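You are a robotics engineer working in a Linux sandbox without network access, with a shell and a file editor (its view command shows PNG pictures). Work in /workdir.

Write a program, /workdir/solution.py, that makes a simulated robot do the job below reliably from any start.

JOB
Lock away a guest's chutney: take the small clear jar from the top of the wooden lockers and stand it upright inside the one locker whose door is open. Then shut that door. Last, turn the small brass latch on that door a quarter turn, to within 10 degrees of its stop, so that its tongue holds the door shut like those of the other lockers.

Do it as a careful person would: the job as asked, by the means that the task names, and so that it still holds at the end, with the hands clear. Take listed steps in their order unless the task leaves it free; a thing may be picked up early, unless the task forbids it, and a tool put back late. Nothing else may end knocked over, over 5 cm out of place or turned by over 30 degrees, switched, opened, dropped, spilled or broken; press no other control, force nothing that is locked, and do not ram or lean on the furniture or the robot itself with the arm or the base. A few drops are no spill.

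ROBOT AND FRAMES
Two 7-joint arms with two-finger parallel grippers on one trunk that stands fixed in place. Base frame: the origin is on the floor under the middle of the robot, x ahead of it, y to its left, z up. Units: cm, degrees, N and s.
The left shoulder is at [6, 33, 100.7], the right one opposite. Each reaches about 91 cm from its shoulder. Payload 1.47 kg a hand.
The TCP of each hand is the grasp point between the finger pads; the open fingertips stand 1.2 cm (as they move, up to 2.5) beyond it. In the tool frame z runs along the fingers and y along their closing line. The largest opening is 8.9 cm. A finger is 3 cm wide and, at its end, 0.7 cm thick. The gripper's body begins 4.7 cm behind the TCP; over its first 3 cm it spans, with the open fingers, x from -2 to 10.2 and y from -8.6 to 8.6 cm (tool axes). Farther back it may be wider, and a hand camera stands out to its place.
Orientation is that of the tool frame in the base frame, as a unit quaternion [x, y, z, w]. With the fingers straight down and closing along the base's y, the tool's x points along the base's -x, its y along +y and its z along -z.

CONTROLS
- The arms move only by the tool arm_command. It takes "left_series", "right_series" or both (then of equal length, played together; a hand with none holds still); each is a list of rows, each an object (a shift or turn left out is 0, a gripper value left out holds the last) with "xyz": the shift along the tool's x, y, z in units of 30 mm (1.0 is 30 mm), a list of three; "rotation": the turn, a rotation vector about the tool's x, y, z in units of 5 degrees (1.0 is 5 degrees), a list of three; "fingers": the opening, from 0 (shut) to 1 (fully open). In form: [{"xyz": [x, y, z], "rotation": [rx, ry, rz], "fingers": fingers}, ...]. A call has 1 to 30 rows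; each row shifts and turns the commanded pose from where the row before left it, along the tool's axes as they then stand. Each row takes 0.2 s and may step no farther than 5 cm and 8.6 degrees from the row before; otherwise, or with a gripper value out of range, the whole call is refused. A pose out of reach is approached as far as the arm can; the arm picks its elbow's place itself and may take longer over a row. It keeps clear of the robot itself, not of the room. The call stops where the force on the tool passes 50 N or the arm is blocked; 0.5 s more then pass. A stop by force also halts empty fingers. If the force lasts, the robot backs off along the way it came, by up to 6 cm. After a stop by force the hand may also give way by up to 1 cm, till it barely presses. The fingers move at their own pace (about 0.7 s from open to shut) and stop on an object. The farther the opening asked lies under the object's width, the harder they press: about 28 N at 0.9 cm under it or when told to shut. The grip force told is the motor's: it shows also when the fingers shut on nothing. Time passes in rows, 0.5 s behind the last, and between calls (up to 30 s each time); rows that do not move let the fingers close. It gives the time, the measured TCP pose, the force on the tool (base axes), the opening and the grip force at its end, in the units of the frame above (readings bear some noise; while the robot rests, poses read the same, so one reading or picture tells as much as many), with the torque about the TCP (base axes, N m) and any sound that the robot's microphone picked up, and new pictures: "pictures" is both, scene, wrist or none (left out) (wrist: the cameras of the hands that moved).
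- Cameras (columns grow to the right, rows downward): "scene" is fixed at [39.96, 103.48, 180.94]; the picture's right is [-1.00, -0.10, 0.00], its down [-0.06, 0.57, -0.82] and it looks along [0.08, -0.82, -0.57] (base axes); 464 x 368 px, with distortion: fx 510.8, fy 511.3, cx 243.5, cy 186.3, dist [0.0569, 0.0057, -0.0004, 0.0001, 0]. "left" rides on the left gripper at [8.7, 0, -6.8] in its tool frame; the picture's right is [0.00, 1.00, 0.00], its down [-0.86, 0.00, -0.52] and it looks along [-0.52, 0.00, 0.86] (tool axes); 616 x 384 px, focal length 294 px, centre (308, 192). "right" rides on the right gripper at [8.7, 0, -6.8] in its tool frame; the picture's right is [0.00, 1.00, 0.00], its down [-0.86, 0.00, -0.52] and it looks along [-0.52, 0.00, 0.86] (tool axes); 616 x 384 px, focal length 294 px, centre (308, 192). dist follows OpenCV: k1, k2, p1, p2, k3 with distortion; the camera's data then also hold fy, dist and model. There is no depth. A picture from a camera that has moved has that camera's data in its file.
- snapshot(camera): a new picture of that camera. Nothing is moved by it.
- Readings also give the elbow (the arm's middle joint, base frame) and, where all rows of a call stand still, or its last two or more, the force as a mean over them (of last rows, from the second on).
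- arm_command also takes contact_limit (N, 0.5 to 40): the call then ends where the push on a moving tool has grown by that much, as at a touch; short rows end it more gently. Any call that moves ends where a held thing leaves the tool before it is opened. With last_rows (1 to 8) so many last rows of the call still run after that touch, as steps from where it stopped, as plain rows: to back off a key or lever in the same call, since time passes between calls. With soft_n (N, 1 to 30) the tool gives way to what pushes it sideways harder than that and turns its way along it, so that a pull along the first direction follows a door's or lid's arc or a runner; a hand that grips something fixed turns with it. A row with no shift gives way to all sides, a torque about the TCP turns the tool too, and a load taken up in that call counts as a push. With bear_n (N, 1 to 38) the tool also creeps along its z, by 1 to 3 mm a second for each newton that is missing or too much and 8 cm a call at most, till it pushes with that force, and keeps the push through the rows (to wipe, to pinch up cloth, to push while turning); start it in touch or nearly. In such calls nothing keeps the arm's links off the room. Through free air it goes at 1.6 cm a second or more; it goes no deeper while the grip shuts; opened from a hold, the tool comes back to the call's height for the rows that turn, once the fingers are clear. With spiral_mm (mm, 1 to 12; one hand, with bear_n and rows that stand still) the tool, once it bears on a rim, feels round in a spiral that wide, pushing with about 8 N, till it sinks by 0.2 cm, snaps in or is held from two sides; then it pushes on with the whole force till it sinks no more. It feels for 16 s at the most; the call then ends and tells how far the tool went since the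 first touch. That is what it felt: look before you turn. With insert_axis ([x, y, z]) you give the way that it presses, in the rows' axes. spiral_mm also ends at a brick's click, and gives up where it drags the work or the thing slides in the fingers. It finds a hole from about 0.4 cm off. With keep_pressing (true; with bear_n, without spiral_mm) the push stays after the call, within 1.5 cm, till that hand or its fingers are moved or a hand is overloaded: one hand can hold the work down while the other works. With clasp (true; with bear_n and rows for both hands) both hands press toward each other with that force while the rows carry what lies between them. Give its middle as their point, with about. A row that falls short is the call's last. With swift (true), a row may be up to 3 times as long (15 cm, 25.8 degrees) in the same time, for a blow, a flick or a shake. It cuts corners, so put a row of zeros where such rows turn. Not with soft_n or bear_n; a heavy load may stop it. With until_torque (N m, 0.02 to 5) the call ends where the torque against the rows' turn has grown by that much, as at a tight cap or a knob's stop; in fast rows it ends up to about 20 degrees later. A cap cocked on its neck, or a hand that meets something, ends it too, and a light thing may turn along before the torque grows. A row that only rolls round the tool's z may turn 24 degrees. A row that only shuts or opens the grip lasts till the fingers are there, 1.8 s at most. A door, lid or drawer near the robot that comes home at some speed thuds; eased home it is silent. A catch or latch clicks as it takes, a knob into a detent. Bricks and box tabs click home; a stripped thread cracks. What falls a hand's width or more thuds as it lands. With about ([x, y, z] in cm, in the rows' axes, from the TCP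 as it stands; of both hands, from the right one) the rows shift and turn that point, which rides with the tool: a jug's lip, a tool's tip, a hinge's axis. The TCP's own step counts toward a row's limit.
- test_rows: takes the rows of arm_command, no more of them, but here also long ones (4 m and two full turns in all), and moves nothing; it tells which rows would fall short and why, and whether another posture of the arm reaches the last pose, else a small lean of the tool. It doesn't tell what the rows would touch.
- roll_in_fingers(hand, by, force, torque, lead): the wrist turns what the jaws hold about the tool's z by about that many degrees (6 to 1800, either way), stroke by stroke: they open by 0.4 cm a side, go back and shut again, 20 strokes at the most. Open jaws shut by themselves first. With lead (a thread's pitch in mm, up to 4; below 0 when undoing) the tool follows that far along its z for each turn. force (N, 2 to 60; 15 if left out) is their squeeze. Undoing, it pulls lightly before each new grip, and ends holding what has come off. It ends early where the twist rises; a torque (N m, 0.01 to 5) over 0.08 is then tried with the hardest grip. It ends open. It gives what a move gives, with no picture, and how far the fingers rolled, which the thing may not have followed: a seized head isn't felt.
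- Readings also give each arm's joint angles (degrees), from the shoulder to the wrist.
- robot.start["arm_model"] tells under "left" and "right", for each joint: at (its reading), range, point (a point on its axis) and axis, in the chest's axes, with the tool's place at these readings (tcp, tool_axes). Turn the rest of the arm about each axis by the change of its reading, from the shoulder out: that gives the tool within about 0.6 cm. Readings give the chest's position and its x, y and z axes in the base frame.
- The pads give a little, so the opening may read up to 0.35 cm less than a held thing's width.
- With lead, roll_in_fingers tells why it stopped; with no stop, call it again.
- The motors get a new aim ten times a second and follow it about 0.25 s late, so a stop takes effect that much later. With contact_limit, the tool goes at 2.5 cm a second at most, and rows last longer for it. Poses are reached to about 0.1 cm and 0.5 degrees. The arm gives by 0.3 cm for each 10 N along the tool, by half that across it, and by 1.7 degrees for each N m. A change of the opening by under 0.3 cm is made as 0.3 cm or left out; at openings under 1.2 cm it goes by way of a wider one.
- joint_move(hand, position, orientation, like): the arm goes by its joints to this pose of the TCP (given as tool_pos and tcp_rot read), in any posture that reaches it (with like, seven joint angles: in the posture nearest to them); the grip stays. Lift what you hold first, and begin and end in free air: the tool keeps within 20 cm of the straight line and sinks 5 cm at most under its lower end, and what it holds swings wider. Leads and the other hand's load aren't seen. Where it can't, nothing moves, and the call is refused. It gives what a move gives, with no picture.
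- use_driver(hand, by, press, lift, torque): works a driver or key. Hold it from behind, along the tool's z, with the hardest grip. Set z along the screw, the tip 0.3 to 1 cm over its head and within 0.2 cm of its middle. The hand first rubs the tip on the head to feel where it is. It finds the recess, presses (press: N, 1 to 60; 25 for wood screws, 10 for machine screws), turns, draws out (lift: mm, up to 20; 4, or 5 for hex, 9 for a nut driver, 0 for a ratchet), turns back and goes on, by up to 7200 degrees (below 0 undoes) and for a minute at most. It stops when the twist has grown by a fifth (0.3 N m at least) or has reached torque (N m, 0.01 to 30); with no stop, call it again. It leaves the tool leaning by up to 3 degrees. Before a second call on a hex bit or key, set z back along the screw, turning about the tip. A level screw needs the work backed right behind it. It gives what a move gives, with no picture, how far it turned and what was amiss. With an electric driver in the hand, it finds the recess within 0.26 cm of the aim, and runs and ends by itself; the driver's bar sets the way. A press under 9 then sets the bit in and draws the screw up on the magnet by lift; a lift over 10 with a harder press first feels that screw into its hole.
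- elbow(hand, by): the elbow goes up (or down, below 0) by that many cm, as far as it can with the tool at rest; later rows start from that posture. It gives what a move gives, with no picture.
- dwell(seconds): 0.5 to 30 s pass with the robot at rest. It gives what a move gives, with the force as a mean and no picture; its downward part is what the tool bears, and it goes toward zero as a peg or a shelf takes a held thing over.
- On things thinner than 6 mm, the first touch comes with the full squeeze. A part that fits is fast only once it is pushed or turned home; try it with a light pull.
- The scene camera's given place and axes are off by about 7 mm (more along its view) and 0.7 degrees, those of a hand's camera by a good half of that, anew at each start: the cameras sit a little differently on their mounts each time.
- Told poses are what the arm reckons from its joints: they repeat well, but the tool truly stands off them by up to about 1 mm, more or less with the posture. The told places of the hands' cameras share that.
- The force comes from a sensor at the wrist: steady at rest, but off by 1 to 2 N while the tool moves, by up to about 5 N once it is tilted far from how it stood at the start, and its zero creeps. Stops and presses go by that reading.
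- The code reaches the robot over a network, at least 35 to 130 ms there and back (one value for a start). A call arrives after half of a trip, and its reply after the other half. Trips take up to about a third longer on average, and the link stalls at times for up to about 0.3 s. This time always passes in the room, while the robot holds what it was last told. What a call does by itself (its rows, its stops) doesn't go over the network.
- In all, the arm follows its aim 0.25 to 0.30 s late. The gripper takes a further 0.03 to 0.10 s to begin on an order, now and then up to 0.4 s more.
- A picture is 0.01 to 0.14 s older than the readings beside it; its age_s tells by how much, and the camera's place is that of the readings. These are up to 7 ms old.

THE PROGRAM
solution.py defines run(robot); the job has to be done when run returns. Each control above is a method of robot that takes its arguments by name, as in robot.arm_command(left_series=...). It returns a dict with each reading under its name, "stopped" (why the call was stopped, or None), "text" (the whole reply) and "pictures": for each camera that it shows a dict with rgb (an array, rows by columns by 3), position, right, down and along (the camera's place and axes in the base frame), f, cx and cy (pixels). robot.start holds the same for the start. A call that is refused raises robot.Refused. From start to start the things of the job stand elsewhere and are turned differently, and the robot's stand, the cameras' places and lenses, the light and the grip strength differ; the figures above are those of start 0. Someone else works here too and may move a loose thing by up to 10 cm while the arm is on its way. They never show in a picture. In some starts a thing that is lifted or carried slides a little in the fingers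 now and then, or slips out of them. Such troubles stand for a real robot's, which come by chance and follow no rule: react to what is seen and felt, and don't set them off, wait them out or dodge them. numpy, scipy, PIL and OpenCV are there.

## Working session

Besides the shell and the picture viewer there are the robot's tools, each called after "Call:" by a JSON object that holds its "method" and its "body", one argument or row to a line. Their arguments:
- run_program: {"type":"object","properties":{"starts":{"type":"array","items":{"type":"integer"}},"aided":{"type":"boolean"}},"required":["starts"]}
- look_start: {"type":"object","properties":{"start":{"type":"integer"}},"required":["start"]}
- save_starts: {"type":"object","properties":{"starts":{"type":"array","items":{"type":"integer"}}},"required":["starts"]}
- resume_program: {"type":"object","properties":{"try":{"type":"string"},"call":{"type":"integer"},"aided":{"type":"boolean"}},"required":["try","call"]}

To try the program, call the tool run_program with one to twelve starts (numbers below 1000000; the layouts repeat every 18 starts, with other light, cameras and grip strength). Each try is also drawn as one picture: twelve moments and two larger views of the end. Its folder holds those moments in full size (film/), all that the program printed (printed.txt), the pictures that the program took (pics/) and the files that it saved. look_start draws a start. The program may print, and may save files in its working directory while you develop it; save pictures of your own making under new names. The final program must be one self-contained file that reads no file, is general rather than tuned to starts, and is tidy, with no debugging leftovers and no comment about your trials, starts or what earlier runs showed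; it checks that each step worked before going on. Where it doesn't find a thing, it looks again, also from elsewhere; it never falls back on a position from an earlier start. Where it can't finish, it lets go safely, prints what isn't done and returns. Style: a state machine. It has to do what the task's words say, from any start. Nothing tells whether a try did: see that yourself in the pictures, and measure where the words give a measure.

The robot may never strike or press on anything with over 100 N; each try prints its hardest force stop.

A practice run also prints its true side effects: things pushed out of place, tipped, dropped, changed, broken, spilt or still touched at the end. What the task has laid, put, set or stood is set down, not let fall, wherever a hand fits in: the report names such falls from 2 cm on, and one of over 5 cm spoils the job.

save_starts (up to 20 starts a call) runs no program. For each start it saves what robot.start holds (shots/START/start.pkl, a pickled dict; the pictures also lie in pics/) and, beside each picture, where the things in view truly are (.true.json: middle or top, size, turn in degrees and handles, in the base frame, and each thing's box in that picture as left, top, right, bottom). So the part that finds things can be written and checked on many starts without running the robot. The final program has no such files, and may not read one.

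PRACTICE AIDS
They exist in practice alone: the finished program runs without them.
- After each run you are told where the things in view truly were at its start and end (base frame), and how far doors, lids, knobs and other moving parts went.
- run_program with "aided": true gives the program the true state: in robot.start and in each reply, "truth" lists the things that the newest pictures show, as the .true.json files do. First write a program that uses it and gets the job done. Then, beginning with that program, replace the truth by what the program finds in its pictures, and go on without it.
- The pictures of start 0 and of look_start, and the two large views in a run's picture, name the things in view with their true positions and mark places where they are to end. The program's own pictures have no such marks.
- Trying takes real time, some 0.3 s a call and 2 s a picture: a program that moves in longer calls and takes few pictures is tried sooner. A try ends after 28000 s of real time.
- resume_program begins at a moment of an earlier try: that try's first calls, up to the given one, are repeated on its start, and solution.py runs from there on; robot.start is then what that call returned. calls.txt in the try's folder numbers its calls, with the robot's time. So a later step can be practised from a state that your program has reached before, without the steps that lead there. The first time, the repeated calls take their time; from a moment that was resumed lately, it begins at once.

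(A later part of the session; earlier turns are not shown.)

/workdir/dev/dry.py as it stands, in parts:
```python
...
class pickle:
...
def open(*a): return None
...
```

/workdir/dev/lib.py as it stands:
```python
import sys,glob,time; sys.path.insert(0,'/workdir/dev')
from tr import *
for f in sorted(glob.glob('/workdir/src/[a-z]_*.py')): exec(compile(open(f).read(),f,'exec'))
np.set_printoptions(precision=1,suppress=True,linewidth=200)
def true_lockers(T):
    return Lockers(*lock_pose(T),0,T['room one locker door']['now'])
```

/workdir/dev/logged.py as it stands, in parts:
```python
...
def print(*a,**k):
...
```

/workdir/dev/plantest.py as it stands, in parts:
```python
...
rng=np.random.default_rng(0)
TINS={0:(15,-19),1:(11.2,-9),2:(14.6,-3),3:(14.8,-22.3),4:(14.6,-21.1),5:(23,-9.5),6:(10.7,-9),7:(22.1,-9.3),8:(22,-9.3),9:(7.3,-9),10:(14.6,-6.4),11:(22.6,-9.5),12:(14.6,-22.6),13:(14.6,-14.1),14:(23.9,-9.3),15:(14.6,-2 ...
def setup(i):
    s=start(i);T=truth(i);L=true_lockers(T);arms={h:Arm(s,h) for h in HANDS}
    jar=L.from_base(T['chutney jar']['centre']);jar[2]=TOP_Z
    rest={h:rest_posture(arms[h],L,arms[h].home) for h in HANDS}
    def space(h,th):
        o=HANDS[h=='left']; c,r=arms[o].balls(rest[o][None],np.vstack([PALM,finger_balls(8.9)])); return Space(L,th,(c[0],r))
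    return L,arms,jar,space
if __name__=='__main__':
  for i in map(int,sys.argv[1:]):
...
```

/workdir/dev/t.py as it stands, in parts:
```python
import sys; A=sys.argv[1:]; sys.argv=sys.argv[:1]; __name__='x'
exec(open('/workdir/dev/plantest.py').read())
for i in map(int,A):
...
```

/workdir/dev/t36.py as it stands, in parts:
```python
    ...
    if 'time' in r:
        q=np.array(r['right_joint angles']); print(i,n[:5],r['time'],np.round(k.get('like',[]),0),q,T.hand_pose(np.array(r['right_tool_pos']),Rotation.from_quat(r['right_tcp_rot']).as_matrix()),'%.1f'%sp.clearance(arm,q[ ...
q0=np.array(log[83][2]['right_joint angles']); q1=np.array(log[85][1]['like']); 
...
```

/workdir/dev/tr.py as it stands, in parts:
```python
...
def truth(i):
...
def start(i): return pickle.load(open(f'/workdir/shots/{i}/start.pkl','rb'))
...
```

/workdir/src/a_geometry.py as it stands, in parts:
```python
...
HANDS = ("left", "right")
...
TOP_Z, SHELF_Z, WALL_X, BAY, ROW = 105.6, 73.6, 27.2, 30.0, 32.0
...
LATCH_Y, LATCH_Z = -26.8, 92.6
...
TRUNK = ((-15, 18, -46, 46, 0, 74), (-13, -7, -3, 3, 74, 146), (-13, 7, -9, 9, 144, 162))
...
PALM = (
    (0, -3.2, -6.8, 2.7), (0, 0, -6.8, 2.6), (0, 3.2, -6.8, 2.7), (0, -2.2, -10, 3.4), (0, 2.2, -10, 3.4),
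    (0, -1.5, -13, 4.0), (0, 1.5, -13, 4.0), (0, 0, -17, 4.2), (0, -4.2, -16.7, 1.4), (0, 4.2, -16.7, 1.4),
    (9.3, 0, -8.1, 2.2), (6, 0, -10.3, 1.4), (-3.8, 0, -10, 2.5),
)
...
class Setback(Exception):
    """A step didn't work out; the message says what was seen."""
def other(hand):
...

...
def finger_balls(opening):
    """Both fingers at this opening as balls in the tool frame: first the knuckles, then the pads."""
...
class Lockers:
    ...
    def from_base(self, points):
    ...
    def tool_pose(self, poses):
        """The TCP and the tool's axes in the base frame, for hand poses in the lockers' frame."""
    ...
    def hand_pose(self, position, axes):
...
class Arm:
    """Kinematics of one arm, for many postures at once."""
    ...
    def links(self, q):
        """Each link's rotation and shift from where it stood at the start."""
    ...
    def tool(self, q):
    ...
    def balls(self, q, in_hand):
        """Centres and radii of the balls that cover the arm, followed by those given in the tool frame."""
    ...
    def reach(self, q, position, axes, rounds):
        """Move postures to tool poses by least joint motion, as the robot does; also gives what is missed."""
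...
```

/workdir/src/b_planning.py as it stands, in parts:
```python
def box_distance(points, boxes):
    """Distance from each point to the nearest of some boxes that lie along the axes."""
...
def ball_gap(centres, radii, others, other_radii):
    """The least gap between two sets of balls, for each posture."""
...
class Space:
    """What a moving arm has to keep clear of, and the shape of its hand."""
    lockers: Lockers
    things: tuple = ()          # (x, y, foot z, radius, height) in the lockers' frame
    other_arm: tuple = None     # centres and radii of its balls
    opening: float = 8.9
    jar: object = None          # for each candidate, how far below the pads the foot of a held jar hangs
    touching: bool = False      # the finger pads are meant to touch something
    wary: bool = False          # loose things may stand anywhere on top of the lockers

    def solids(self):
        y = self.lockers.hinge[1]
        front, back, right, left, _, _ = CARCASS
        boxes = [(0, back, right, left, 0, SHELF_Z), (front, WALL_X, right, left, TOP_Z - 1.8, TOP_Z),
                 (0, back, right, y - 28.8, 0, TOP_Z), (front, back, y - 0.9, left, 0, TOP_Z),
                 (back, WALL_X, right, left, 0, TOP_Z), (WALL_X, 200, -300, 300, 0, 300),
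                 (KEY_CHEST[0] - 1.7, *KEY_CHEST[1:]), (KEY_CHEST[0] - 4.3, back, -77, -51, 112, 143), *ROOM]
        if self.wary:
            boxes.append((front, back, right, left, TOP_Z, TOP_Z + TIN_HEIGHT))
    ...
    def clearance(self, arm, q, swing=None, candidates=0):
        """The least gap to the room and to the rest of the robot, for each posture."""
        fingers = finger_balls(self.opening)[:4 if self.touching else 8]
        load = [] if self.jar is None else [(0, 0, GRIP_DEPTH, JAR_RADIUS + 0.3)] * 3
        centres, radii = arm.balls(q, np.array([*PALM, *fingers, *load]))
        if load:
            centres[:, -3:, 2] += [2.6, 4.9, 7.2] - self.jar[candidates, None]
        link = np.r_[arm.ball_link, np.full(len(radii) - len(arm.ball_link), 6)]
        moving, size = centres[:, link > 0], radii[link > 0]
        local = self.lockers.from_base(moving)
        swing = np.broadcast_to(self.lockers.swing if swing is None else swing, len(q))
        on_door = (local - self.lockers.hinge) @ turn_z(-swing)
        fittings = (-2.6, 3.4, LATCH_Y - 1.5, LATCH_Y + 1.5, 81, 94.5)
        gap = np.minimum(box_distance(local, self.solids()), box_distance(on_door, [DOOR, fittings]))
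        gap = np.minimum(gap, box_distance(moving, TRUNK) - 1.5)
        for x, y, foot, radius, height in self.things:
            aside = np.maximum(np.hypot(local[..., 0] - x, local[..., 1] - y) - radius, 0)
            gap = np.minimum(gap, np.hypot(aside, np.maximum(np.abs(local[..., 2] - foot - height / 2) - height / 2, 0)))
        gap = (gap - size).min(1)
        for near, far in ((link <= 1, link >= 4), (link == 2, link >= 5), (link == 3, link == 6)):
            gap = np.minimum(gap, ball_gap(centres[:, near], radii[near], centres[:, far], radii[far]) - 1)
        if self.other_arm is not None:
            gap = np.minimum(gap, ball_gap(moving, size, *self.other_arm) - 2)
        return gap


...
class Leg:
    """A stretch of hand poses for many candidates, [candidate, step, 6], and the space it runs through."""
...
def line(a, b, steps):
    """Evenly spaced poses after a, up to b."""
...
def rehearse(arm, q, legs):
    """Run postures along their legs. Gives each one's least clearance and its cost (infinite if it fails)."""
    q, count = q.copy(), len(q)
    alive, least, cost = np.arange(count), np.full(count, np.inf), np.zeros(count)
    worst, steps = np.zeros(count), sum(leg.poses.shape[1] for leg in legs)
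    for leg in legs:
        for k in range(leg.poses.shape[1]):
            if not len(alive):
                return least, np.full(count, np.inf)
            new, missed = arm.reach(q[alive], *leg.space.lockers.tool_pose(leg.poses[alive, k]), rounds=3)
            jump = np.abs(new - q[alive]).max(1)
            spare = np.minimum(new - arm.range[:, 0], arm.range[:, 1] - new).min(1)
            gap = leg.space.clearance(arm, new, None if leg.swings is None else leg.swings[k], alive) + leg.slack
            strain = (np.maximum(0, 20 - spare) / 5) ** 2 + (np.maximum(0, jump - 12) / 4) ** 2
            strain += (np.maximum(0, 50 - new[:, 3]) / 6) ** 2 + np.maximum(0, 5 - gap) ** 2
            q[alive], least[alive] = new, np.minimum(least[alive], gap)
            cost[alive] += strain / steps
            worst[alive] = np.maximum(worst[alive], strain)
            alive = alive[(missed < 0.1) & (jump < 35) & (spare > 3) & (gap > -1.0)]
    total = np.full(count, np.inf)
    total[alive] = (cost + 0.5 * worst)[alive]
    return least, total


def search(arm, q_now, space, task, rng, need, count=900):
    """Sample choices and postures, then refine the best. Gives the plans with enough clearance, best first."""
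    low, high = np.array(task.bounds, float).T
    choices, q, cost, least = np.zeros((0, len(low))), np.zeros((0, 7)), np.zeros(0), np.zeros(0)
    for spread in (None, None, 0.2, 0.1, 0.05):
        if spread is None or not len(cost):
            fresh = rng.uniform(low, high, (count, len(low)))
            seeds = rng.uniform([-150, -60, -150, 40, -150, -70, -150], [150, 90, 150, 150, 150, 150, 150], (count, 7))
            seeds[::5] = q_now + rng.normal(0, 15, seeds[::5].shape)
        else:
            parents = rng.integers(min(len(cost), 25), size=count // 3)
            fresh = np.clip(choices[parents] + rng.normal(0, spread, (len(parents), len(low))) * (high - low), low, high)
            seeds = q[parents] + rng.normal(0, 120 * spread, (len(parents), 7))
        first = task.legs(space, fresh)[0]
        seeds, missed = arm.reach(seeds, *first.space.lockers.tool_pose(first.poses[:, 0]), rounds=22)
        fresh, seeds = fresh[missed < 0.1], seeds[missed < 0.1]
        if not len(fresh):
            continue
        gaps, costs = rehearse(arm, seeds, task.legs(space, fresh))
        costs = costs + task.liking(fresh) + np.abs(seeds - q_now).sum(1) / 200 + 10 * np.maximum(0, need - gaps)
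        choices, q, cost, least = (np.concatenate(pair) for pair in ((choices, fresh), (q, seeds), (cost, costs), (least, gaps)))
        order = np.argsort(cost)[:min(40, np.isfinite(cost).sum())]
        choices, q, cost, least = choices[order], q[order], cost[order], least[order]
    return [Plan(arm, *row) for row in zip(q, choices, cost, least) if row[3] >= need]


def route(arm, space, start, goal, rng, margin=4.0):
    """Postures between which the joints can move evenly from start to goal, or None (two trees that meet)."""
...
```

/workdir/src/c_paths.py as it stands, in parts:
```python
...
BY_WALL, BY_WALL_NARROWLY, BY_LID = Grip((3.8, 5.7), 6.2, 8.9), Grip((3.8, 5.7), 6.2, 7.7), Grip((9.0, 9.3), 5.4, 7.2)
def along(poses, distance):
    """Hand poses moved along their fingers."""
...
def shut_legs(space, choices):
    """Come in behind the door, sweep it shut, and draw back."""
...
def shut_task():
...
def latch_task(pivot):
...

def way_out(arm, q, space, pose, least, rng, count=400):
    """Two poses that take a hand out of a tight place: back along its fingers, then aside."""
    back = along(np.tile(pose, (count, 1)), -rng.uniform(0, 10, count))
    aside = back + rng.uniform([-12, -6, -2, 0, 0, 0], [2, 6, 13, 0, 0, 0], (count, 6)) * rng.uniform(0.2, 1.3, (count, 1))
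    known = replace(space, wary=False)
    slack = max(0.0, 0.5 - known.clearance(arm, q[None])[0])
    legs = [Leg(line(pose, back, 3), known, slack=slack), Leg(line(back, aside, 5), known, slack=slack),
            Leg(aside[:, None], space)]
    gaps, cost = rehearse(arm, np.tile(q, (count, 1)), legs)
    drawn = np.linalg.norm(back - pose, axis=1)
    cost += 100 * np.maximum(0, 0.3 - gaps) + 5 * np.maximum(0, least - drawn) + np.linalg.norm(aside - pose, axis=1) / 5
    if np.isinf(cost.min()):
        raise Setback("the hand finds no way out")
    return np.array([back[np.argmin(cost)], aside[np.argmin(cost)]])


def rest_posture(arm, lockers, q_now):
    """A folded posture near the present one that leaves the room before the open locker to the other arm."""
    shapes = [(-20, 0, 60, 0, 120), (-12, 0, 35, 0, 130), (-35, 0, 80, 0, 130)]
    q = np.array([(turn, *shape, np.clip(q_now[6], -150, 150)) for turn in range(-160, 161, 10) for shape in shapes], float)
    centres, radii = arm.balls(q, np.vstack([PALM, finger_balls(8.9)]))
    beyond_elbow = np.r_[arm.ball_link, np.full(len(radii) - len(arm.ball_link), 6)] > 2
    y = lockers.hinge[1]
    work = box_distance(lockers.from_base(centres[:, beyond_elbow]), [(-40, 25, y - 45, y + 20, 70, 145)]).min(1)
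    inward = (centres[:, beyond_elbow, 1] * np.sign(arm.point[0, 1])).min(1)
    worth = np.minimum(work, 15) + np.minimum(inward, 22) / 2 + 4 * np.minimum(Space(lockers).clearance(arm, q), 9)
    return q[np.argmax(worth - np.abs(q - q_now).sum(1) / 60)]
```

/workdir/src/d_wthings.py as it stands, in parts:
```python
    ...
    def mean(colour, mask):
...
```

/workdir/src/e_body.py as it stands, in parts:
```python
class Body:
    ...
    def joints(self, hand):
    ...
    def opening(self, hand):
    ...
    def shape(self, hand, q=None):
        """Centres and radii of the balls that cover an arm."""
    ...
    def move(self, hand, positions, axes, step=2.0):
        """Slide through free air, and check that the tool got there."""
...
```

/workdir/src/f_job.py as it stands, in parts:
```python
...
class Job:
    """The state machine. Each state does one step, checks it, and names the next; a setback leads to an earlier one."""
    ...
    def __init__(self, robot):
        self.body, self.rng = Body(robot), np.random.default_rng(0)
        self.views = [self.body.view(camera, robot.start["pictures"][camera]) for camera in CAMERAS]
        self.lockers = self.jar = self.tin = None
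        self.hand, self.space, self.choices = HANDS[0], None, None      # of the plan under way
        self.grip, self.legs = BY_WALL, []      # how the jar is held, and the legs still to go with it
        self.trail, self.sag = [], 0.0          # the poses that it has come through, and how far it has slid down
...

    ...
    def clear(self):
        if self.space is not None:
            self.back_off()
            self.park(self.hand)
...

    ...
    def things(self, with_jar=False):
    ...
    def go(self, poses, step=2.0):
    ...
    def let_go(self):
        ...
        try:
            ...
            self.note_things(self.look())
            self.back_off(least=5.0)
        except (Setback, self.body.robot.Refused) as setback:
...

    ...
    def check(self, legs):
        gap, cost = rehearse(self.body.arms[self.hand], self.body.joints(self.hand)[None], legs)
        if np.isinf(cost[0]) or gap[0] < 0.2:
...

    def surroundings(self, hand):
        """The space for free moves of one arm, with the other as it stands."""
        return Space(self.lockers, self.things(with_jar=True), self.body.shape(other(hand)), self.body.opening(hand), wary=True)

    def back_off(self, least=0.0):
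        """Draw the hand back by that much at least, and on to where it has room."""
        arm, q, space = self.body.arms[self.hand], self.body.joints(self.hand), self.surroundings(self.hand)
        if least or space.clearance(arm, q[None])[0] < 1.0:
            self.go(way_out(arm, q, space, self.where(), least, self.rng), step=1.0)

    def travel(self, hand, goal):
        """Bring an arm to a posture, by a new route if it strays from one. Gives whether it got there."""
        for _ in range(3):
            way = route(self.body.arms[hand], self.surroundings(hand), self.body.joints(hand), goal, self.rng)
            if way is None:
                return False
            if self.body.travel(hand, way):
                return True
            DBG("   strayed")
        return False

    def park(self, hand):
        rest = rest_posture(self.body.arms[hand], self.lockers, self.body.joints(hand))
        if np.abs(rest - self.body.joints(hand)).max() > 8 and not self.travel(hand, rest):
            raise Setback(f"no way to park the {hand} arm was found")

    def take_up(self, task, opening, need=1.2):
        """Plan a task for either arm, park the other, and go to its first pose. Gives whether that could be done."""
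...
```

```bash
cd /workdir; cat > dev/jm.py <<'P'
exec(open('/workdir/dev/lib.py').read())
import pickle
np.set_printoptions(precision=0,suppress=True)
rows=[]
for run in sorted(glob.glob('runs/0[1-9]*')):
    if run.startswith('runs/012'): continue
    try: log=pickle.load(open(run+'/log.pkl','rb'))
    except Exception: continue
    arms={h:Arm(log[0][2],h) for h in HANDS}; last=log[0][2]; prev=None
    for i,(n,k,r) in enumerate(log):
        if n=='joint_move':
            h=k['hand']; q0=np.array(last[h+'_joint angles']); q=np.array(r[h+'_joint angles']); like=np.array(k['like'])
            rows.append((run[5:],i,h,q0,like,q,r['time']-last['time'],prev,bool(r['stopped'])))
        if 'time' in r and 'left_joint angles' in r: last=r
        prev=n
pickle.dump((rows,{h:log[0][2] for h in HANDS}),open('/tmp/jm.pkl','wb'))
print(len(rows)); dev=np.array([np.abs(r[5]-r[4]).max() for r in rows]); print(np.percentile(dev,[50,80,90,95,98,99,100]))
print(arms['left'].range.T,arms['right'].range.T)
for r,d in zip(rows,dev):
    if d>9 or (r[7]=='joint_move' and r[6]>2.3): print(r[0],r[1],r[2][0],r[3],r[4],r[5]-r[4],'%.1f'%r[6],r[7][:3] if r[7] else '',r[8] or '')
P
python3 dev/jm.py
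```

```text
1214
[ 2.  4.  5.  7. 12. 18. 86.]
[[-175. -116. -175.   -3. -175.  -95. -175.]
 [ 175.  118.  175.  181.  175.  178.  175.]] [[-175. -116. -175.   -3. -175.  -95. -175.]
 [ 175.  118.  175.  181.  175.  178.  175.]]
010_start0 53 l [ -40.  -20.    0.   60.   -0.  120. -139.] [ -42.    4.   24.   59.   -5.  113. -138.] [ 12.  -0. -13.   0.   1.  -0.  -1.] 1.3 arm 
011_start14 9 r [  9. -19.  11.  94. -35.  76.  92.] [ 25. -21.  22. 105. -51.  52.  66.] [ 60.   1. -43.  -2. -21.  17.   8.] 2.2 joi 
011_start15 45 l [ -1. -44. -23. 166.  -4. -15.  -5.] [  4. -71. -38. 160.   2. -11. -11.] [-26.  30.  -4. -14. -83. -30.  86.] 2.3 joi 
011_start8 65 r [  7.  -3.  31.  82. -56. 126. -49.] [  1.   3.  46.  89. -74. 128. -23.] [ 10.  -0. -10.  -0.   0.  -0.  -0.] 1.3 joi 
011_start8 70 r [ -10.   22.   91.  118. -143.  134.   82.] [ -12.   31.  104.  125. -165.  138.  105.] [-5. -9.  2. -1. 13. -3.  9.] 1.5 joi 
013_start1 82 l [-62. -39. 113. 106. 126. -40. -66.] [-73. -48. 125. 103. 107. -48. -47.] [  9. -24. -29.  -7.  49.  17. -36.] 1.4 joi 
013_start12 3 l [  34.    8.   -5.   33.    1.  126. -131.] [  20.   -2.    0.   35.    0.  128. -130.] [10. -1. -9.  1. -1. -0.  0.] 1.1 joi 
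013_start14 79 r [-27.  -6.  38. 105. -50. 118. 156.] [-30.   1.  65. 127. -74. 116. 161.] [ 15.   0. -15.  -0.  -0.   0.   0.] 1.3 joi 
013_start17 8 l [ 57.  -8. -36.  85.  13.  86. -94.] [ 61.   3. -49.  80.  24.  71. -69.] [-9. -0. 10. -0. -1.  0.  1.] 1.3 joi 
013_start17 101 l [  53.   20.   20.  130. -110.   86.  -35.] [ 53.  -1.   9. 131. -96.  59. -52.] [-9.  0.  9. -0. -0.  0.  0.] 2.2 arm 
013_start17 136 l [ 16.   6.  15.  86. -70. 132.  47.] [ -8.   2.  17.  73. -53. 132.  50.] [ 12.   0. -12.  -0.   0.  -0.  -0.] 2.0 joi 
013_start17 137 l [  4.   2.   5.  73. -53. 132.  50.] [-25.  -3.  11.  60. -36. 131.  52.] [ 18.   0. -17.  -0.  -1.   1.   1.] 1.4 joi 
013_start17 138 l [ -7.  -3.  -6.  60. -36. 132.  53.] [-43.  -7.   6.  48. -18. 131.  55.] [ 1. -0. -1.  0. -0. -0.  0.] 2.3 joi 
013_start3 111 r [-70. -44. 107.  96. -42.  88.  58.] [-60. -46.  89.  89. -31.  92.  62.] [-0.  9.  8. -0. -9.  5.  5.] 1.0 joi 
013_start7 82 l [ -40.  -20.   -0.   60.   -0.  120. -136.] [ -42.   -1.   16.   62.    2.  114. -133.] [ 9.  0. -9. -0. -0.  0.  0.] 1.2 arm 
014_start10 46 l [ 58.   8.  -8. 125. -70.  52. 128.] [ 66.  -6. -19. 125. -49.  45. 113.] [-11.   0.  11.   0.   1.  -1.  -1.] 1.2 joi 
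014_start10 96 l [ 16.   3. -11.  69.  38.  14.  94.] [-6. -3. -5. 67. 29. 41. 89.] [ 14.  -0. -13.   0.  -2.  -1.   1.] 2.1 joi 
014_start12 3 l [  34.    6.   -5.   36.    1.  124. -130.] [  20.   -2.    0.   35.    0.  128. -130.] [10. -0. -8.  0. -1. -0.  0.] 1.0 joi 
014_start13 47 r [ 27.   4.  18.  92.  48.   6. -20.] [  6.   3.  33.  82.  44.  28. -22.] [ 17.  -0. -18.  -0.   2.   0.  -0.] 1.1 joi 
014_start13 48 r [ 23.   2.  15.  82.  46.  28. -22.] [ -2.   0.  28.  74.  37.  45. -22.] [ 18.  -0. -18.  -0.   0.   0.  -0.] 1.3 joi 
014_start13 49 r [ 16.   0.   9.  74.  37.  45. -22.] [ -9.  -2.  22.  66.  30.  62. -21.] [ 20.   0. -19.   0.  -1.  -1.   1.] 1.3 joi 
014_start13 59 l [ -48.   -1.   10.  112.   41.  114. -135.] [ -32.    4.    4.  125.   52.  113. -134.] [-10.  -0.  10.   0.  -0.  -0.   0.] 1.9 joi 
014_start17 9 l [ 39.  -5. -14.  84.  -2.  74. -61.] [ 26.   4.  -7.  80.   2.  60. -34.] [  9.   0. -10.  -0.   1.   0.  -1.] 1.3 joi 
014_start17 40 l [ 48.   4.   2.  73. -24.  45.  21.] [ 73.   0. -24.  83. -38.  45.  39.] [-25.  -0.  25.   0.  -0.  -0.   0.] 2.0 joi 
014_start17 41 l [ 48.   0.   1.  83. -38.  45.  39.] [ 69.  -2. -20.  89. -48.  45.  51.] [-22.   0.  21.  -0.   1.  -0.  -1.] 1.4 joi 
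015_start26 6 l [  72.  -11.  -59.   92.   35.  125. -115.] [  79.    1.  -80.   95.   59.  123. -100.] [-12.  -0.  12.  -0.  -0.   0.   0.] 1.3 joi 
015_start26 51 l [  78.  -32.  -81.  137.   77.  110. -124.] [  71.  -54.  -73.  129.   69.  116. -133.] [-61.  49.  37.  -2.  23.  47.  -9.] 2.1 joi 
015_start26 53 l [  24.  -20.  -52.  116.   70.  152. -134.] [  37.  -34.  -69.  105.   49.  142. -125.] [-11.  15.   1.  -3.   2.  11. -12.] 1.2 joi 
015_start29 142 l [-15.   7. -12.  82.   3.  55. 107.] [-28.  -2.  -3.  74.   1.  77. 104.] [ 11.  -0. -11.   0.  -0.  -0.   0.] 1.4 joi 
015_start33 183 l [-35.  10. -20. 116.  26.  41. 133.] [-50.   4. -16. 105.  21.  57. 135.] [ 10.   0. -11.  -0.   1.   0.  -1.] 1.3 joi 
015_start33 184 l [-40.   4. -26. 105.  22.  57. 134.] [-65.  -2. -12.  94.  16.  72. 138.] [ 20.  -0. -20.   0.  -1.  -0.   1.] 2.0 joi 
015_start36 39 r [ 55.   8. -16.  90. -66.  78.  94.] [ 67.  -5. -29. 102. -69.  73.  91.] [-13.   0.  12.   0.   1.  -1.  -0.] 5.4 sna 
015_start36 85 r [  72.   88. -145.   91.   74.  100.    9.] [  65.   82. -140.   80.   87.   97.   -6.] [ 17. -22.  21.   8. -45. -16.  22.] 6.7 sna True
015_start36 95 r [ 42.  14. -46.  34.  34. 111.  19.] [ 29.   5. -32.  36.  23. 117.  21.] [ 13.   0. -16.   1.   2.  -0.  -1.] 1.0 joi 
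015_start39 45 r [-81. -54.  91.  89. -66.  68. 127.] [-89. -54.  78.  85. -60.  78. 125.] [  2.  13.  12.  -1. -15.  11.   4.] 1.9 joi 
015_start39 46 r [-88. -42.  90.  84. -74.  89. 128.] [-97. -53.  67.  81. -55.  90. 123.] [  5.  13.  11.  -1. -15.  11.   5.] 1.0 joi 
015_start39 47 r [-92. -40.  78.  80. -70. 101. 128.] [-105.  -52.   57.   77.  -51.  102.  122.] [  9.  12.  10.  -1. -15.  11.   6.] 1.8 joi 
015_start39 78 r [-67. -22.  81.  80. -37. 106. 133.] [-55. -32.  86.  92. -55.  82. 141.] [ 66.  40. -34.  -2. -36.  32.   8.] 2.3 joi 
015_start39 116 r [-79. -39.  94.  77. -47. 119.  42.] [-84. -45.  69.  81. -35. 117.  35.] [  5.  11.   8.  -2. -10.   7.   8.] 1.1 joi 
015_start41 80 r [ 16.  -6.  29.  85. -29. 108. 115.] [ 42.   2.  29.  94. -38. 108. 116.] [-13.   0.  13.   0.  -0.   0.   0.] 1.3 joi 
```

```bash
cd /workdir; cat > dev/jm2.py <<'P'
exec(open('/workdir/dev/lib.py').read())
import pickle
np.set_printoptions(precision=0,suppress=True)
rows=[]
for run in sorted(glob.glob('runs/0[1-9]*')):
    if run.startswith('runs/012'): continue
    try: log=pickle.load(open(run+'/log.pkl','rb'))
    except Exception: continue
    arms={h:Arm(log[0][2],h) for h in HANDS}; last=log[0][2]; prev=None
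    for i,(n,k,r) in enumerate(log):
        if n=='joint_move':
            h=k['hand']; a=arms[h]; q0=np.array(last[h+'_joint angles']); q=np.array(r[h+'_joint angles']); like=np.array(k['like'])
            def el(q):
                rot,sh=a.links(q[None]); return rot[0,3]@a.point[3]+sh[0,3], rot[0,5]@a.point[5]+sh[0,5]
            o=other(h); oc,orr=arms[o].balls(np.array(last[o+'_joint angles'])[None],np.vstack([PALM,finger_balls(last[o+'_opening'])]))
            c,rad=a.balls(like[None],np.vstack([PALM,finger_balls(last[h+'_opening'])])); link=np.r_[a.ball_link,np.full(len(rad)-len(a.ball_link),6)]
            f=[(box_distance(c[0,link>0],[b])-rad[link>0]).min() for b in TRUNK]+[ball_gap(c[:,link>0],rad[link>0],oc[0],orr)[0]]
            f+=[ball_gap(c[:,near],rad[near],c[:,far],rad[far])[0] for near,far in ((link<=1,link>=4),(link==2,link>=5),(link==3,link==6))]
            m=np.array([1,1 if h=='left' else -1,1])
            rows.append(dict(run=run[5:],i=i,h=h,q0=q0,like=like,q=q,de=np.linalg.norm(el(q)[0]-el(like)[0]),e=el(like)[0]*m,eq=el(q)[0]*m,w=el(like)[1]*m,f=np.array(f),tcp=np.array(k['position'])*m))
        if 'time' in r and 'left_joint angles' in r: last=r
pickle.dump(rows,open('/tmp/jm2.pkl','wb'))
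de=np.array([r['de'] for r in rows]); print(np.percentile(de,[50,80,90,95,98,99,100])*10)
F=np.array([r['f'] for r in rows]); print('accepted min/percentiles',*np.percentile(F[de<2],[0,1,5],axis=0))
for r in sorted(rows,key=lambda r:-r['de'])[:26]: print(r['run'],r['i'],r['h'][0],'%.1f'%r['de'],r['like'],'elbow',r['e'],'->',r['eq'],'wrist',r['w'],'tcp',r['tcp'],'gaps',r['f'])
P
python3 dev/jm2.py
```

```text
[  2.   6.   9.  14.  20.  39. 239.]
accepted min/percentiles [ 5.  3.  5.  3.  3. 10.  5.] [ 7.  6.  6.  6.  5. 15.  5.] [12. 10.  7. 10. 11. 18.  9.]
015_start26 51 l 23.9 [  71.  -54.  -73.  129.   69.  116. -133.] elbow [  3.  56. 119.] -> [  8.  36. 130.] wrist [ 38.  49. 118.] tcp [ 28.  29. 131.] gaps [22. 23. 29. 46. 16. 26. 13.]
011_start15 45 l 16.8 [  4. -71. -38. 160.   2. -11. -11.] elbow [-20.  38. 114.] -> [-10.  30. 125.] wrist [ 14.  47. 119.] tcp [ 36.  58. 127.] gaps [22. 18. 36. 40. 11. 23. 16.]
015_start39 78 r 15.2 [-55. -32.  86.  92. -55.  82. 141.] elbow [  2.  18. 126.] -> [ 13.  28. 129.] wrist [ 29.  -3. 133.] tcp [ 50.  12. 131.] gaps [22. 11.  6. 26. 22. 26. 17.]
015_start36 85 r 11.6 [  65.   82. -140.   80.   87.   97.   -6.] elbow [ 21.   9. 109.] -> [ 14.  10. 118.] wrist [ 44.   9. 136.] tcp [ 65.  17. 123.] gaps [21. 14. 24. 22. 24. 26. 16.]
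013_start1 82 l 10.4 [-73. -48. 125. 103. 107. -48. -47.] elbow [  3.   9. 118.] -> [ -2.   6. 110.] wrist [ 26. -12. 103.] tcp [ 50.  -4. 107.] gaps [22.  6. 17. 11. 18. 19. 11.]
011_start14 9 r 9.0 [ 25. -21.  22. 105. -51.  52.  66.] elbow [ -0.  34. 130.] -> [  7.  39. 130.] wrist [ 22.   9. 140.] tcp [ 47.   2. 134.] gaps [21. 20.  8. 26. 23. 26. 19.]
015_start26 53 l 7.0 [  37.  -34.  -69.  105.   49.  142. -125.] elbow [ -3.  46. 126.] -> [  1.  41. 129.] wrist [ 26.  65. 132.] tcp [ 22.  40. 129.] gaps [22. 20. 35. 41. 20. 17.  8.]
015_start39 46 r 5.4 [-97. -53.  67.  81. -55.  90. 123.] elbow [ 14.  12. 120.] -> [ 12.  15. 124.] wrist [ 44.  13. 138.] tcp [ 42.  36. 148.] gaps [22. 16. 12. 26. 25. 26. 16.]
015_start39 47 r 5.4 [-105.  -52.   57.   77.  -51.  102.  122.] elbow [ 16.  14. 121.] -> [ 13.  17. 125.] wrist [ 42.  20. 144.] tcp [ 29.  42. 150.] gaps [22. 17. 11. 29. 26. 26. 15.]
015_start39 45 r 5.4 [-89. -54.  78.  85. -60.  78. 125.] elbow [ 11.  10. 119.] -> [ 10.  13. 123.] wrist [ 43.   5. 130.] tcp [ 53.  26. 142.] gaps [22. 14. 13. 23. 24. 26. 18.]
015_start39 116 r 5.0 [-84. -45.  69.  81. -35. 117.  35.] elbow [  9.  13. 123.] -> [  8.  17. 126.] wrist [ 39.  10. 140.] tcp [ 35.  35. 135.] gaps [22. 14.  7. 28. 25. 25. 14.]
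011_start8 70 r 4.6 [ -12.   31.  104.  125. -165.  138.  105.] elbow [ 21.  31. 126.] -> [ 17.  31. 128.] wrist [ 14.  -3. 119.] tcp [ 32.  -2. 138.] gaps [21. 13. 12. 11. 13. 24.  9.]
013_start3 111 r 3.9 [-60. -46.  89.  89. -31.  92.  62.] elbow [  0.  12. 121.] -> [  2.  15. 124.] wrist [ 27. -10. 127.] tcp [ 45.   8. 122.] gaps [22.  6.  8. 18. 22. 26. 16.]
014_start11 9 r 3.8 [-66. -40.  61.  94. -20. 100.  92.] elbow [  3.  16. 125.] -> [  3.  19. 127.] wrist [ 35.  12. 140.] tcp [ 41.  33. 127.] gaps [22. 11.  6. 31. 22. 26. 15.]
015_start33 143 l 3.8 [ 68.  84. -46. 165.  47. -67.  77.] elbow [ 20.   7. 100.] -> [18.  6. 98.] wrist [20. 39. 86.] tcp [45. 47. 88.] gaps [ 6. 14. 37. 24.  5. 16.  7.]
014_start11 10 r 3.7 [-80. -43.  72.  88. -23.  94.  87.] elbow [  8.  14. 123.] -> [  7.  17. 126.] wrist [ 40.  10. 137.] tcp [ 47.  33. 128.] gaps [22. 13.  8. 28. 23. 26. 15.]
013_start3 112 r 3.5 [-66. -40.  81.  89. -31.  98.  57.] elbow [  3.  14. 124.] -> [  4.  17. 126.] wrist [ 33.  -1. 134.] tcp [ 45.  21. 126.] gaps [22.  9.  6. 26. 23. 26. 15.]
015_start33 145 l 3.4 [ 86. 102. -45. 168.  53. -83.  93.] elbow [11.  5. 91.] -> [ 9.  6. 89.] wrist [20. 39. 87.] tcp [44. 33. 90.] gaps [ 7. 12. 42. 22.  3. 14.  5.]
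015_start36 150 l 2.9 [-13.  50.  64. 131.  12. -66. -74.] elbow [ 30.  34. 118.] -> [ 32.  35. 115.] wrist [33.  6. 97.] tcp [57. -3. 98.] gaps [20. 22. 36. 31. 12. 19.  8.]
013_start3 114 r 2.8 [-73. -37.  65.  81. -26. 110.  52.] elbow [  6.  17. 126.] -> [  6.  19. 127.] wrist [ 35.  11. 144.] tcp [ 40.  34. 132.] gaps [22. 13.  6. 32. 25. 26. 14.]
013_start3 78 r 2.6 [-88. -44.  74.  66. -35. 111. 135.] elbow [ 10.  13. 123.] -> [ 10.  15. 124.] wrist [ 37.   3. 143.] tcp [ 41.  28. 140.] gaps [22. 15.  6. 28. 26. 24. 14.]
014_start11 11 r 2.6 [-80. -42.  80.  84. -22.  94.  84.] elbow [  8.  13. 123.] -> [  8.  15. 125.] wrist [ 39.   4. 135.] tcp [ 50.  26. 126.] gaps [22. 12.  8. 27. 23. 26. 15.]
013_start14 66 l 2.2 [-46. -38.  82. 100. 110.  10. -84.] elbow [ -2.  17. 124.] -> [ -1.  18. 126.] wrist [ 25.  -5. 128.] tcp [ 48. -16. 128.] gaps [22.  7.  6. 20. 18. 25. 18.]
013_start3 83 r 2.0 [-87. -43. 137. 112. -62.  76. 139.] elbow [  8.  10. 120.] -> [  7.   9. 119.] wrist [31. -6. 98.] tcp [52.  8. 93.] gaps [20. 11. 18. 16. 20. 26. 18.]
015_start33 146 l 2.0 [ 88. 102. -47. 168.  54. -83.  92.] elbow [11.  5. 91.] -> [ 9.  6. 90.] wrist [20. 39. 88.] tcp [45. 31. 92.] gaps [ 8. 12. 42. 21.  4. 14.  5.]
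015_start39 82 r 2.0 [-86. -42. 137. 113. -62.  76. 139.] elbow [  8.  10. 120.] -> [  6.   9. 119.] wrist [31. -6. 98.] tcp [52.  8. 93.] gaps [19. 10. 17. 16. 20. 26. 18.]
```

```bash
cd /workdir; cat > dev/jm3.py <<'P'
exec(open('/workdir/dev/lib.py').read())
import pickle
np.set_printoptions(precision=0,suppress=True)
rows=pickle.load(open('/tmp/jm2.pkl','rb')); S={}
out=[]
for r in rows:
    run=glob.glob('runs/'+r['run'])[0]
    if run not in S: s=pickle.load(open(run+'/log.pkl','rb'))[0][2]; S[run]={h:Arm(s,h) for h in HANDS}
    a=S[run][r['h']]; qc,m=a.reach(r['q0'][None],*a.tool(r['like'][None]),rounds=12); qc=qc[0]
    n=np.linalg.norm
    out.append((n(r['like']-qc),n(r['q']-r['like']),n(r['q']-qc)))
    r['o']=out[-1]
    Q=np.linspace(r['q0'],r['q'],11); P=np.linspace(r['q0'],r['like'],11); H=np.vstack([PALM,finger_balls(8.9)])
    A=a.balls(Q,H)[0][:,-21:]; B=a.balls(P,H)[0][:,-21:]
    r['exc']=np.linalg.norm(A[:,None]-B[None],axis=-1).max(-1).min(1).max()
out=np.array(out)
for lo,hi in ((0,2),(2,4),(4,7),(7,10),(10,15),(15,20),(20,30),(30,100)):
    m=(out[:,0]>=lo)&(out[:,0]<hi); print(lo,hi,m.sum(),'dev from like',np.percentile(out[m,1],[10,50,90,100]),'from qc',np.percentile(out[m,2],[10,50,90]),'share at qc %.2f'%(out[m,2]<2).mean(), 'worse than qc',(out[m,1]>out[m,0]+4).sum())
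for r in sorted(rows,key=lambda r:-r['o'][1])[:22]: print(r['run'],r['i'],np.array(r['o']),'excursion %.1f'%r['exc'])
P
python3 dev/jm3.py
```

```text
0 2 119 dev from like [ 0.  2.  5. 98.] from qc [1. 2. 5.] share at qc 0.59 worse than qc 12
2 4 141 dev from like [ 1.  2.  5. 14.] from qc [1. 2. 5.] share at qc 0.54 worse than qc 4
4 7 212 dev from like [ 1.  2.  7. 79.] from qc [1. 4. 7.] share at qc 0.30 worse than qc 5
7 10 169 dev from like [  1.   2.   8. 131.] from qc [ 1.  6. 10.] share at qc 0.18 worse than qc 2
10 15 197 dev from like [  1.   2.  10. 101.] from qc [ 3. 10. 15.] share at qc 0.07 worse than qc 2
15 20 128 dev from like [ 1.  3. 12. 21.] from qc [ 5. 15. 20.] share at qc 0.05 worse than qc 0
20 30 196 dev from like [ 0.  2.  8. 74.] from qc [16. 22. 26.] share at qc 0.03 worse than qc 1
30 100 52 dev from like [ 1.  3. 10. 35.] from qc [24. 32. 41.] share at qc 0.04 worse than qc 0
011_start15 45 [ 10. 131. 122.] excursion 3.1
015_start26 51 [ 12. 101.  92.] excursion 2.6
015_start39 78 [ 1. 98. 99.] excursion 3.3
011_start14 9 [ 4. 79. 83.] excursion 1.2
013_start1 82 [27. 74. 48.] excursion 1.0
015_start36 85 [ 6. 63. 58.] excursion 9.8
014_start17 40 [34. 35.  1.] excursion 0.4
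014_start17 41 [30. 30.  1.] excursion 0.2
015_start33 184 [30. 29.  2.] excursion 0.3
014_start13 49 [28. 27.  1.] excursion 0.2
015_start39 47 [29. 26.  3.] excursion 1.1
014_start13 48 [27. 26.  1.] excursion 0.2
015_start39 45 [ 6. 26. 20.] excursion 0.6
015_start39 46 [29. 26.  4.] excursion 1.2
015_start26 53 [31. 25.  6.] excursion 1.2
013_start17 137 [25. 25.  0.] excursion 0.4
014_start13 47 [25. 25.  1.] excursion 0.1
013_start14 79 [18. 21.  3.] excursion 0.2
015_start39 116 [29. 21.  8.] excursion 1.1
015_start36 95 [28. 21.  9.] excursion 0.5
011_start8 70 [22. 19.  3.] excursion 0.6
015_start41 80 [21. 19.  2.] excursion 0.3
```

```bash
cd /workdir; cat > dev/drift.py <<'P'
exec(open('/workdir/dev/lib.py').read())
import pickle
np.set_printoptions(precision=1,suppress=True)
out=[]
for run in sorted(glob.glob('runs/01[1345]*')):
    log=pickle.load(open(run+'/log.pkl','rb'))
    arms={h:Arm(log[0][2],h) for h in HANDS}; last=log[0][2]
    for i,(n,k,r) in enumerate(log):
        if n=='arm_command' and not r['stopped']:
            h='left' if 'left_series' in k else 'right'; a=arms[h]; q=np.array(last[h+'_joint angles'])[None]; q0=q[0]
            p,R=(x[0] for x in a.tool(q)); L=0
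            for row in k[h+'_series']:
                d=R@np.array(row.get('xyz',[0,0,0]))*3; p=p+d; L+=np.linalg.norm(d); R=R@Rotation.from_rotvec(np.array(row.get('rotation',[0,0,0]))*5,degrees=True).as_matrix()
                q,_=a.reach(q,p[None],R[None],3)
            if L>6: out.append((L,np.abs(q[0]-r[h+'_joint angles']).max(),np.abs(q0-r[h+'_joint angles']).max(),run[5:],i,q0,q[0]-r[h+'_joint angles']))
        if 'time' in r and 'left_joint angles' in r: last=r
A=np.array([o[:3] for o in out])
for lo,hi in((6,10),(10,16),(16,25),(25,100)):
    m=(A[:,0]>=lo)&(A[:,0]<hi); print(lo,hi,m.sum(),np.percentile(A[m,1],[50,80,95,100]))
for o in sorted(out,key=lambda o:-o[1])[:10]: print('%.0f %.0f %.0f'%o[:3],*o[3:])
P
python3 dev/drift.py
```

```text
6 10 86 [0.7 1.2 2.4 3.7]
10 16 65 [0.7 1.3 2.4 4.6]
16 25 63 [1.  1.6 3.  9.2]
25 100 32 [1.2 2.3 3.4 3.9]
24 9 63 013_start12 81 [-19.6  41.1  41.4  43.  -20.8 122.5  -4.2] [-8.6  1.   9.2 -0.2 -0.5  0.3  0.9]
16 5 72 013_start14 62 [   6.3  -40.6   34.9  155.8  103.9   25.4 -103.6] [-0.1 -0.3 -1.  -0.8  4.6  0.3 -4.6]
13 4 72 011_start2 57 [   6.6  -34.7   33.1  152.5  115.4   18.5 -116.1] [-0.2 -0.4 -0.9 -0.6  4.   0.1 -3.9]
33 4 98 015_start33 100 [-27.5 -54.3  16.6 147.5  53.5  44.6 -52.4] [ 3.9 -0.  -3.8  0.2  0.4 -0.5 -0.3]
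10 4 28 015_start33 40 [  5.6  23.7 -19.1  59.1  42.   85.8 -69.8] [-3.7  0.5  3.4 -0.6  0.6  0.6 -0.5]
25 4 28 013_start3 31 [-102.3   -7.6  127.2  105.4  -62.8   75.8  105.7] [ 2.5 -0.8 -3.7  0.4  2.  -1.  -0.8]
30 4 64 014_start12 76 [-29.6 -48.1  26.9 146.  -44.5  73.2  93.2] [-3.2  0.6  3.7 -0.3  0.3  0.6  0.3]
12 4 71 013_start1 78 [  1.2 -35.2  32.5 153.5 114.7  26.7 -97. ] [ 0.  -0.7 -0.8 -0.5  3.6  0.3 -3.6]
24 3 75 011_start15 55 [-63.4  42.6 -15.8  63.8  41.3 143.5  81.5] [-3.3  0.   3.   0.   0.1  0.3 -0.4]
31 3 41 014_start5 33 [ 47.4  -2.4   0.5 111.4 -65.1  75.3 103.8] [-2.5  0.2  3.1 -0.2 -1.5  1.7  0.4]
```

```bash
cd /workdir; python3 - <<'P'
def sub(f,a,b):
    s=open(f).read(); assert s.count(a)==1,(f,a,s.count(a)); open(f,'w').write(s.replace(a,b))
B='src/b_planning.py'; C='src/c_paths.py'; F='src/f_job.py'
sub(B,'''    wary: bool = False          # loose things may stand anywhere on top of the lockers
''','''    wary: bool = False          # loose things may stand anywhere on top of the lockers
    berth: float = 0.0          # more room for the hand, which may swing wide in a joint move
''')
sub(B,'''        gap = np.minimum(gap, box_distance(moving, TRUNK) - 1.5)
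''','')
sub(B,'''        gap = (gap - size).min(1)
''','''        gap = (np.minimum(gap - self.berth * (link[link > 0] == 6), box_distance(moving, TRUNK) - 1.5) - size).min(1)
''')
sub(B,'''Gives each one's least clearance and its cost (infinite if it fails)."""''','''Gives each one's least clearance, its cost (infinite if it fails) and its end."""''')
sub(B,"return least, np.full(count, np.inf)","return least, np.full(count, np.inf), q")
sub(B,"    return least, total\n","    return least, total, q\n")
sub(B,"gaps, costs = rehearse(","gaps, costs, _ = rehearse(")
s=open(C).read(); a=s.index('def way_out'); b=s.index('def rest_posture')
s=s[:a]+'''def way_out(arm, q, pose, space, rng, least=0.0, count=600):
    """Poses from a hand's own into the open: back along its fingers by that much at least, then aside. Also the posture there."""
    if not least and space.clearance(arm, q[None])[0] > 2:
        return pose[None], q
    close = replace(space, berth=0.0)
    close = replace(close, wary=close.clearance(arm, q[None])[0] > 0.5)
    slack = max(0.0, 0.5 - close.clearance(arm, q[None])[0])
    drawn = rng.uniform(0, 10, count)
    back = along(np.tile(pose, (count, 1)), -drawn)
    aside = back + rng.uniform([-16, -12, -3, 0, 0, 0], [3, 12, 18, 0, 0, 0], (count, 6)) * rng.uniform(0, 1.3, (count, 1))
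    legs = [Leg(line(pose, back, 3), close, slack=slack), Leg(line(back, aside, 6), close, slack=slack)]
    gaps, cost, ends = rehearse(arm, np.tile(q, (count, 1)), legs)
    cost += 100 * np.maximum(0, 0.3 - gaps) + 5 * np.maximum(0, least - drawn) + np.linalg.norm(aside - pose, axis=1) / 5
    cost += 4 * np.maximum(0, 3 - space.clearance(arm, ends))
    best = np.argmin(cost)
    if np.isinf(cost[best]):
        raise Setback("the hand finds no way out")
    return np.array([pose, back[best], aside[best]]), ends[best]


'''+s[b:]
open(C,'w').write(s)
sub(F,"gap, cost = rehearse(","gap, cost, _ = rehearse(")
s=open(F).read(); a=s.index('    def surroundings'); b=s.index('    def park')
s=s[:a]+'''    def surroundings(self, hand):
        """The space for free moves of one arm, with the other as it stands."""
        return Space(self.lockers, self.things(with_jar=True), self.body.shape(other(hand)), self.body.opening(hand), wary=True, berth=6.0)

    def back_off(self, hand, least=0.0):
        """Draw a hand back by that much at least, and on into the open."""
        pose = self.lockers.hand_pose(*self.body.pose(hand))
        poses, _ = way_out(self.body.arms[hand], self.body.joints(hand), pose, self.surroundings(hand), self.rng, least)
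        if len(poses) > 1:
            self.body.move(hand, *self.lockers.tool_pose(poses[1:]), step=1.5)

    def travel(self, hand, goal):
        """Bring an arm to a posture: by its joints through the open, the last of the way in straight lines. Gives whether it got there."""
        arm, space = self.body.arms[hand], self.surroundings(hand)
        poses, gate = way_out(arm, goal, self.lockers.hand_pose(*(part[0] for part in arm.tool(goal[None]))), space, self.rng)
        for berth in (space.berth, space.berth, space.berth / 2, 0.0):
            self.back_off(hand)
            way = route(arm, replace(space, berth=berth), self.body.joints(hand), gate, self.rng)
            DBG("   route", hand, berth, way and len(way), space.clearance(arm, np.array([self.body.joints(hand), gate, goal])))
            if way and self.body.travel(hand, way):
                if len(poses) > 1:
                    self.body.move(hand, *self.lockers.tool_pose(poses[-2::-1]))
                return True
        return False

'''+s[b:]
s=s.replace("self.back_off()","self.back_off(self.hand)").replace("self.back_off(least=5.0)","self.back_off(self.hand, least=5.0)")
open(F,'w').write(s)
P
cat > dev/simjob.py <<'P'
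"""Offline: a kinematic stand-in robot, to exercise planning/travel only."""
exec(open('/workdir/dev/plantest.py').read().split("if __name__")[0])
import copy
VERB=False
def DBG(*a):
    if VERB: print(*a)
class Fake:
    class Refused(Exception): pass
    def __init__(s,st):
        s.start=st; s.r={k:v for k,v in st.items() if k!='pictures'}; s.arms={h:Arm(st,h) for h in HANDS}; s.track=[]; s.n=0
    def put(s,h,q,kind):
        p,R=(x[0] for x in s.arms[h].tool(q[None])); s.r=dict(s.r); s.r.update({h+'_joint angles':q.tolist(),h+'_tool_pos':p.tolist(),h+'_tcp_rot':Rotation.from_matrix(R).as_quat().tolist(),'stopped':None}); s.track.append((h,q,kind))
    def joint_move(s,hand,position,like,orientation): s.put(hand,np.array(like),'j'); s.n+=1; return s.r
    def arm_command(s,**k):
        h='left' if 'left_series' in k else 'right'; a=s.arms[h]; q=np.array(s.r[h+'_joint angles'])[None]; p,R=(x[0] for x in a.tool(q))
        for row in k[h+'_series']:
            p=p+R@np.array(row.get('xyz',[0,0,0]))*3; R=R@Rotation.from_rotvec(np.array(row.get('rotation',[0,0,0]))*5,degrees=True).as_matrix()
            q,_=a.reach(q,p[None],R[None],3); s.put(h,q[0],'s')
            if 'fingers' in row: s.r[h+'_opening']=row['fingers']*8.9
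        return s.r
def job(i,jar=None):
    st=start(i); T=truth(i); rb=Fake(st); j=Job(rb); j.lockers=L=true_lockers(T)
    j.jar=np.r_[L.from_base(T['chutney jar']['centre'])[:2] if jar is None else jar,TOP_Z]; j.tin=np.array([*TINS[i%18],TOP_Z]); return j,rb
def play(j,rb,log):
    """Plans and walks through the whole job."""
    for rnd in range(4):
        ways=[(stow_task, BY_WALL), (stow_task, BY_WALL_NARROWLY), (shift_task, BY_LID), (shift_task, BY_WALL_NARROWLY)]
        for need,(task,g) in product((1.2,.5),ways):
            if j.take_up(task(g,j.jar,j.things()),g.opening,need): break
        else: log.append('NOPLAN'); return
        log.append(f"{task.__name__[:-5]}{g.opening}/{need}{j.hand[0]}")
        for leg in task(g,j.jar,j.things()).legs(j.space,j.choices)[1:]: j.go(leg.poses[0])
        if task is stow_task: j.jar=np.array([j.choices[0,3],-14.8+j.choices[0,4],SHELF_Z]); break
        j.jar=np.array([*j.choices[0,3:5],TOP_Z])
    else: log.append('LOOP'); return
    if ONLY_JAR: return
    if not any(j.take_up(shut_task(),0.,n) for n in (1.2,.5)): log.append('NOSHUT'); return
    for leg in shut_legs(j.space,j.choices)[1:]: j.go(leg.poses[0])
    j.lockers=replace(j.lockers,swing=0.); t=latch_task(np.array([LATCH_Y,LATCH_Z]))
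    if not any(j.take_up(t,3.,n) for n in (1.2,.5)): log.append('NOLATCH'); return
    for leg in t.legs(j.space,j.choices)[1:]: j.go(leg.poses[0])
    j.clear(); log.append('ok')
ONLY_JAR=False
if __name__=='__main__':
    for i in map(int,sys.argv[1:]):
        j,rb=job(i); log=[]; t=time.time(); R=[]
        def DBG(*a):
            if a[0]=='   route': R.append(f"{a[1][0]}{a[2]:.0f}:{a[3]}:{a[4][0]:.0f},{a[4][1]:.0f}")
        try: play(j,rb,log)
        except Setback as e: log.append(f'SETBACK {e}')
        print(i,*log,'jm',rb.n,'%.0fs'%(time.time()-t),*R,flush=True)
P
export OMP_NUM_THREADS=1; python3 dev/simjob.py 0 1 2 3 4 5 6 7 8 > /tmp/a.txt 2>&1 & python3 dev/simjob.py 9 10 11 12 13 14 15 16 17 > /tmp/b.txt 2>&1; wait; cat /tmp/a.txt /tmp/b.txt
```

```text
0 stow8.9/1.2r ok jm 57 14s l6:2:6,9 r6:4:3,3 r6:6:3,11 l6:2:9,3 l6:3:3,9 r6:4:11,3 r6:5:3,12
1 stow8.9/1.2l ok jm 40 11s r6:2:12,10 l6:3:10,3 l6:4:5,3 l6:3:3,3 l6:5:3,10
2 stow8.9/1.2r ok jm 42 13s l6:2:8,11 r6:2:10,3 r6:5:3,10 l6:2:11,2 l6:5:3,3 l6:4:3,10
3 stow8.9/1.2r ok jm 58 12s l6:2:6,9 r6:4:3,3 r6:5:3,7 l6:2:9,2 l6:3:3,9 r6:6:7,3 r6:4:3,4
4 stow8.9/1.2r ok jm 50 14s l6:2:12,10 r6:4:13,3 r6:4:3,12 l6:2:10,2 l6:5:3,3 l6:7:4,11
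5 stow8.9/1.2r ok jm 69 17s l6:2:6,9 r6:5:3,3 r6:6:3,6 l6:2:9,3 l6:3:3,9 r6:6:6,3 r6:4:3,6
6 stow8.9/1.2l ok jm 44 11s r6:2:11,10 l6:4:10,3 l6:5:4,3 l6:4:3,3 l6:6:3,10
7 stow8.9/1.2r ok jm 53 11s l6:2:5,6 r6:6:3,3 r6:5:3,9 l6:2:6,3 l6:2:2,6 r6:5:10,3 r6:4:3,10
8 stow8.9/1.2l ok jm 58 12s r6:2:8,11 l6:2:7,3 l6:5:4,3 l6:3:2,10 r6:3:11,4 r6:3:8,11
9 stow8.9/1.2l ok jm 48 11s r6:2:5,9 l6:3:11,3 l6:5:5,3 l6:3:2,11 r6:4:9,5 r6:4:5,11
10 stow8.9/1.2l ok jm 41 13s r6:2:8,11 l6:3:12,3 l6:4:6,3 l6:3:3,3 l6:4:3,11
11 stow8.9/1.2r ok jm 61 17s l6:2:6,9 r6:7:3,3 r6:6:3,6 l6:2:9,3 l6:3:3,9 r6:4:6,3 r6:5:3,6
12 shift7.2/1.2r stow8.9/1.2r ok jm 36 22s l6:2:5,5 r6:3:3,3 r6:3:3,3 r6:5:4,2 r6:3:3,3 r6:4:3,11
13 stow8.9/1.2r ok jm 54 14s l6:2:9,10 r6:3:12,3 r6:6:3,10 l6:2:10,3 l6:3:3,11 r6:4:10,3 r6:4:3,11
14 stow8.9/1.2r ok jm 47 13s l6:2:12,11 r6:3:9,3 r6:4:5,10 l6:2:11,3 l6:3:3,3 l6:6:4,10
15 stow8.9/1.2l ok jm 38 10s r6:2:-1,7 l6:4:8,3 l6:3:2,2 l6:4:2,-3 l6:4:4,11
16 stow8.9/1.2r ok jm 52 18s l6:2:10,11 r6:3:13,3 r6:4:3,12 l6:2:11,3 l6:7:3,3 l6:5:4,11
17 shift7.2/1.2l stow8.9/1.2l ok jm 41 20s r6:2:13,10 l6:3:12,3 l6:3:3,3 l6:4:6,3 l6:3:3,3 l6:3:3,11
```

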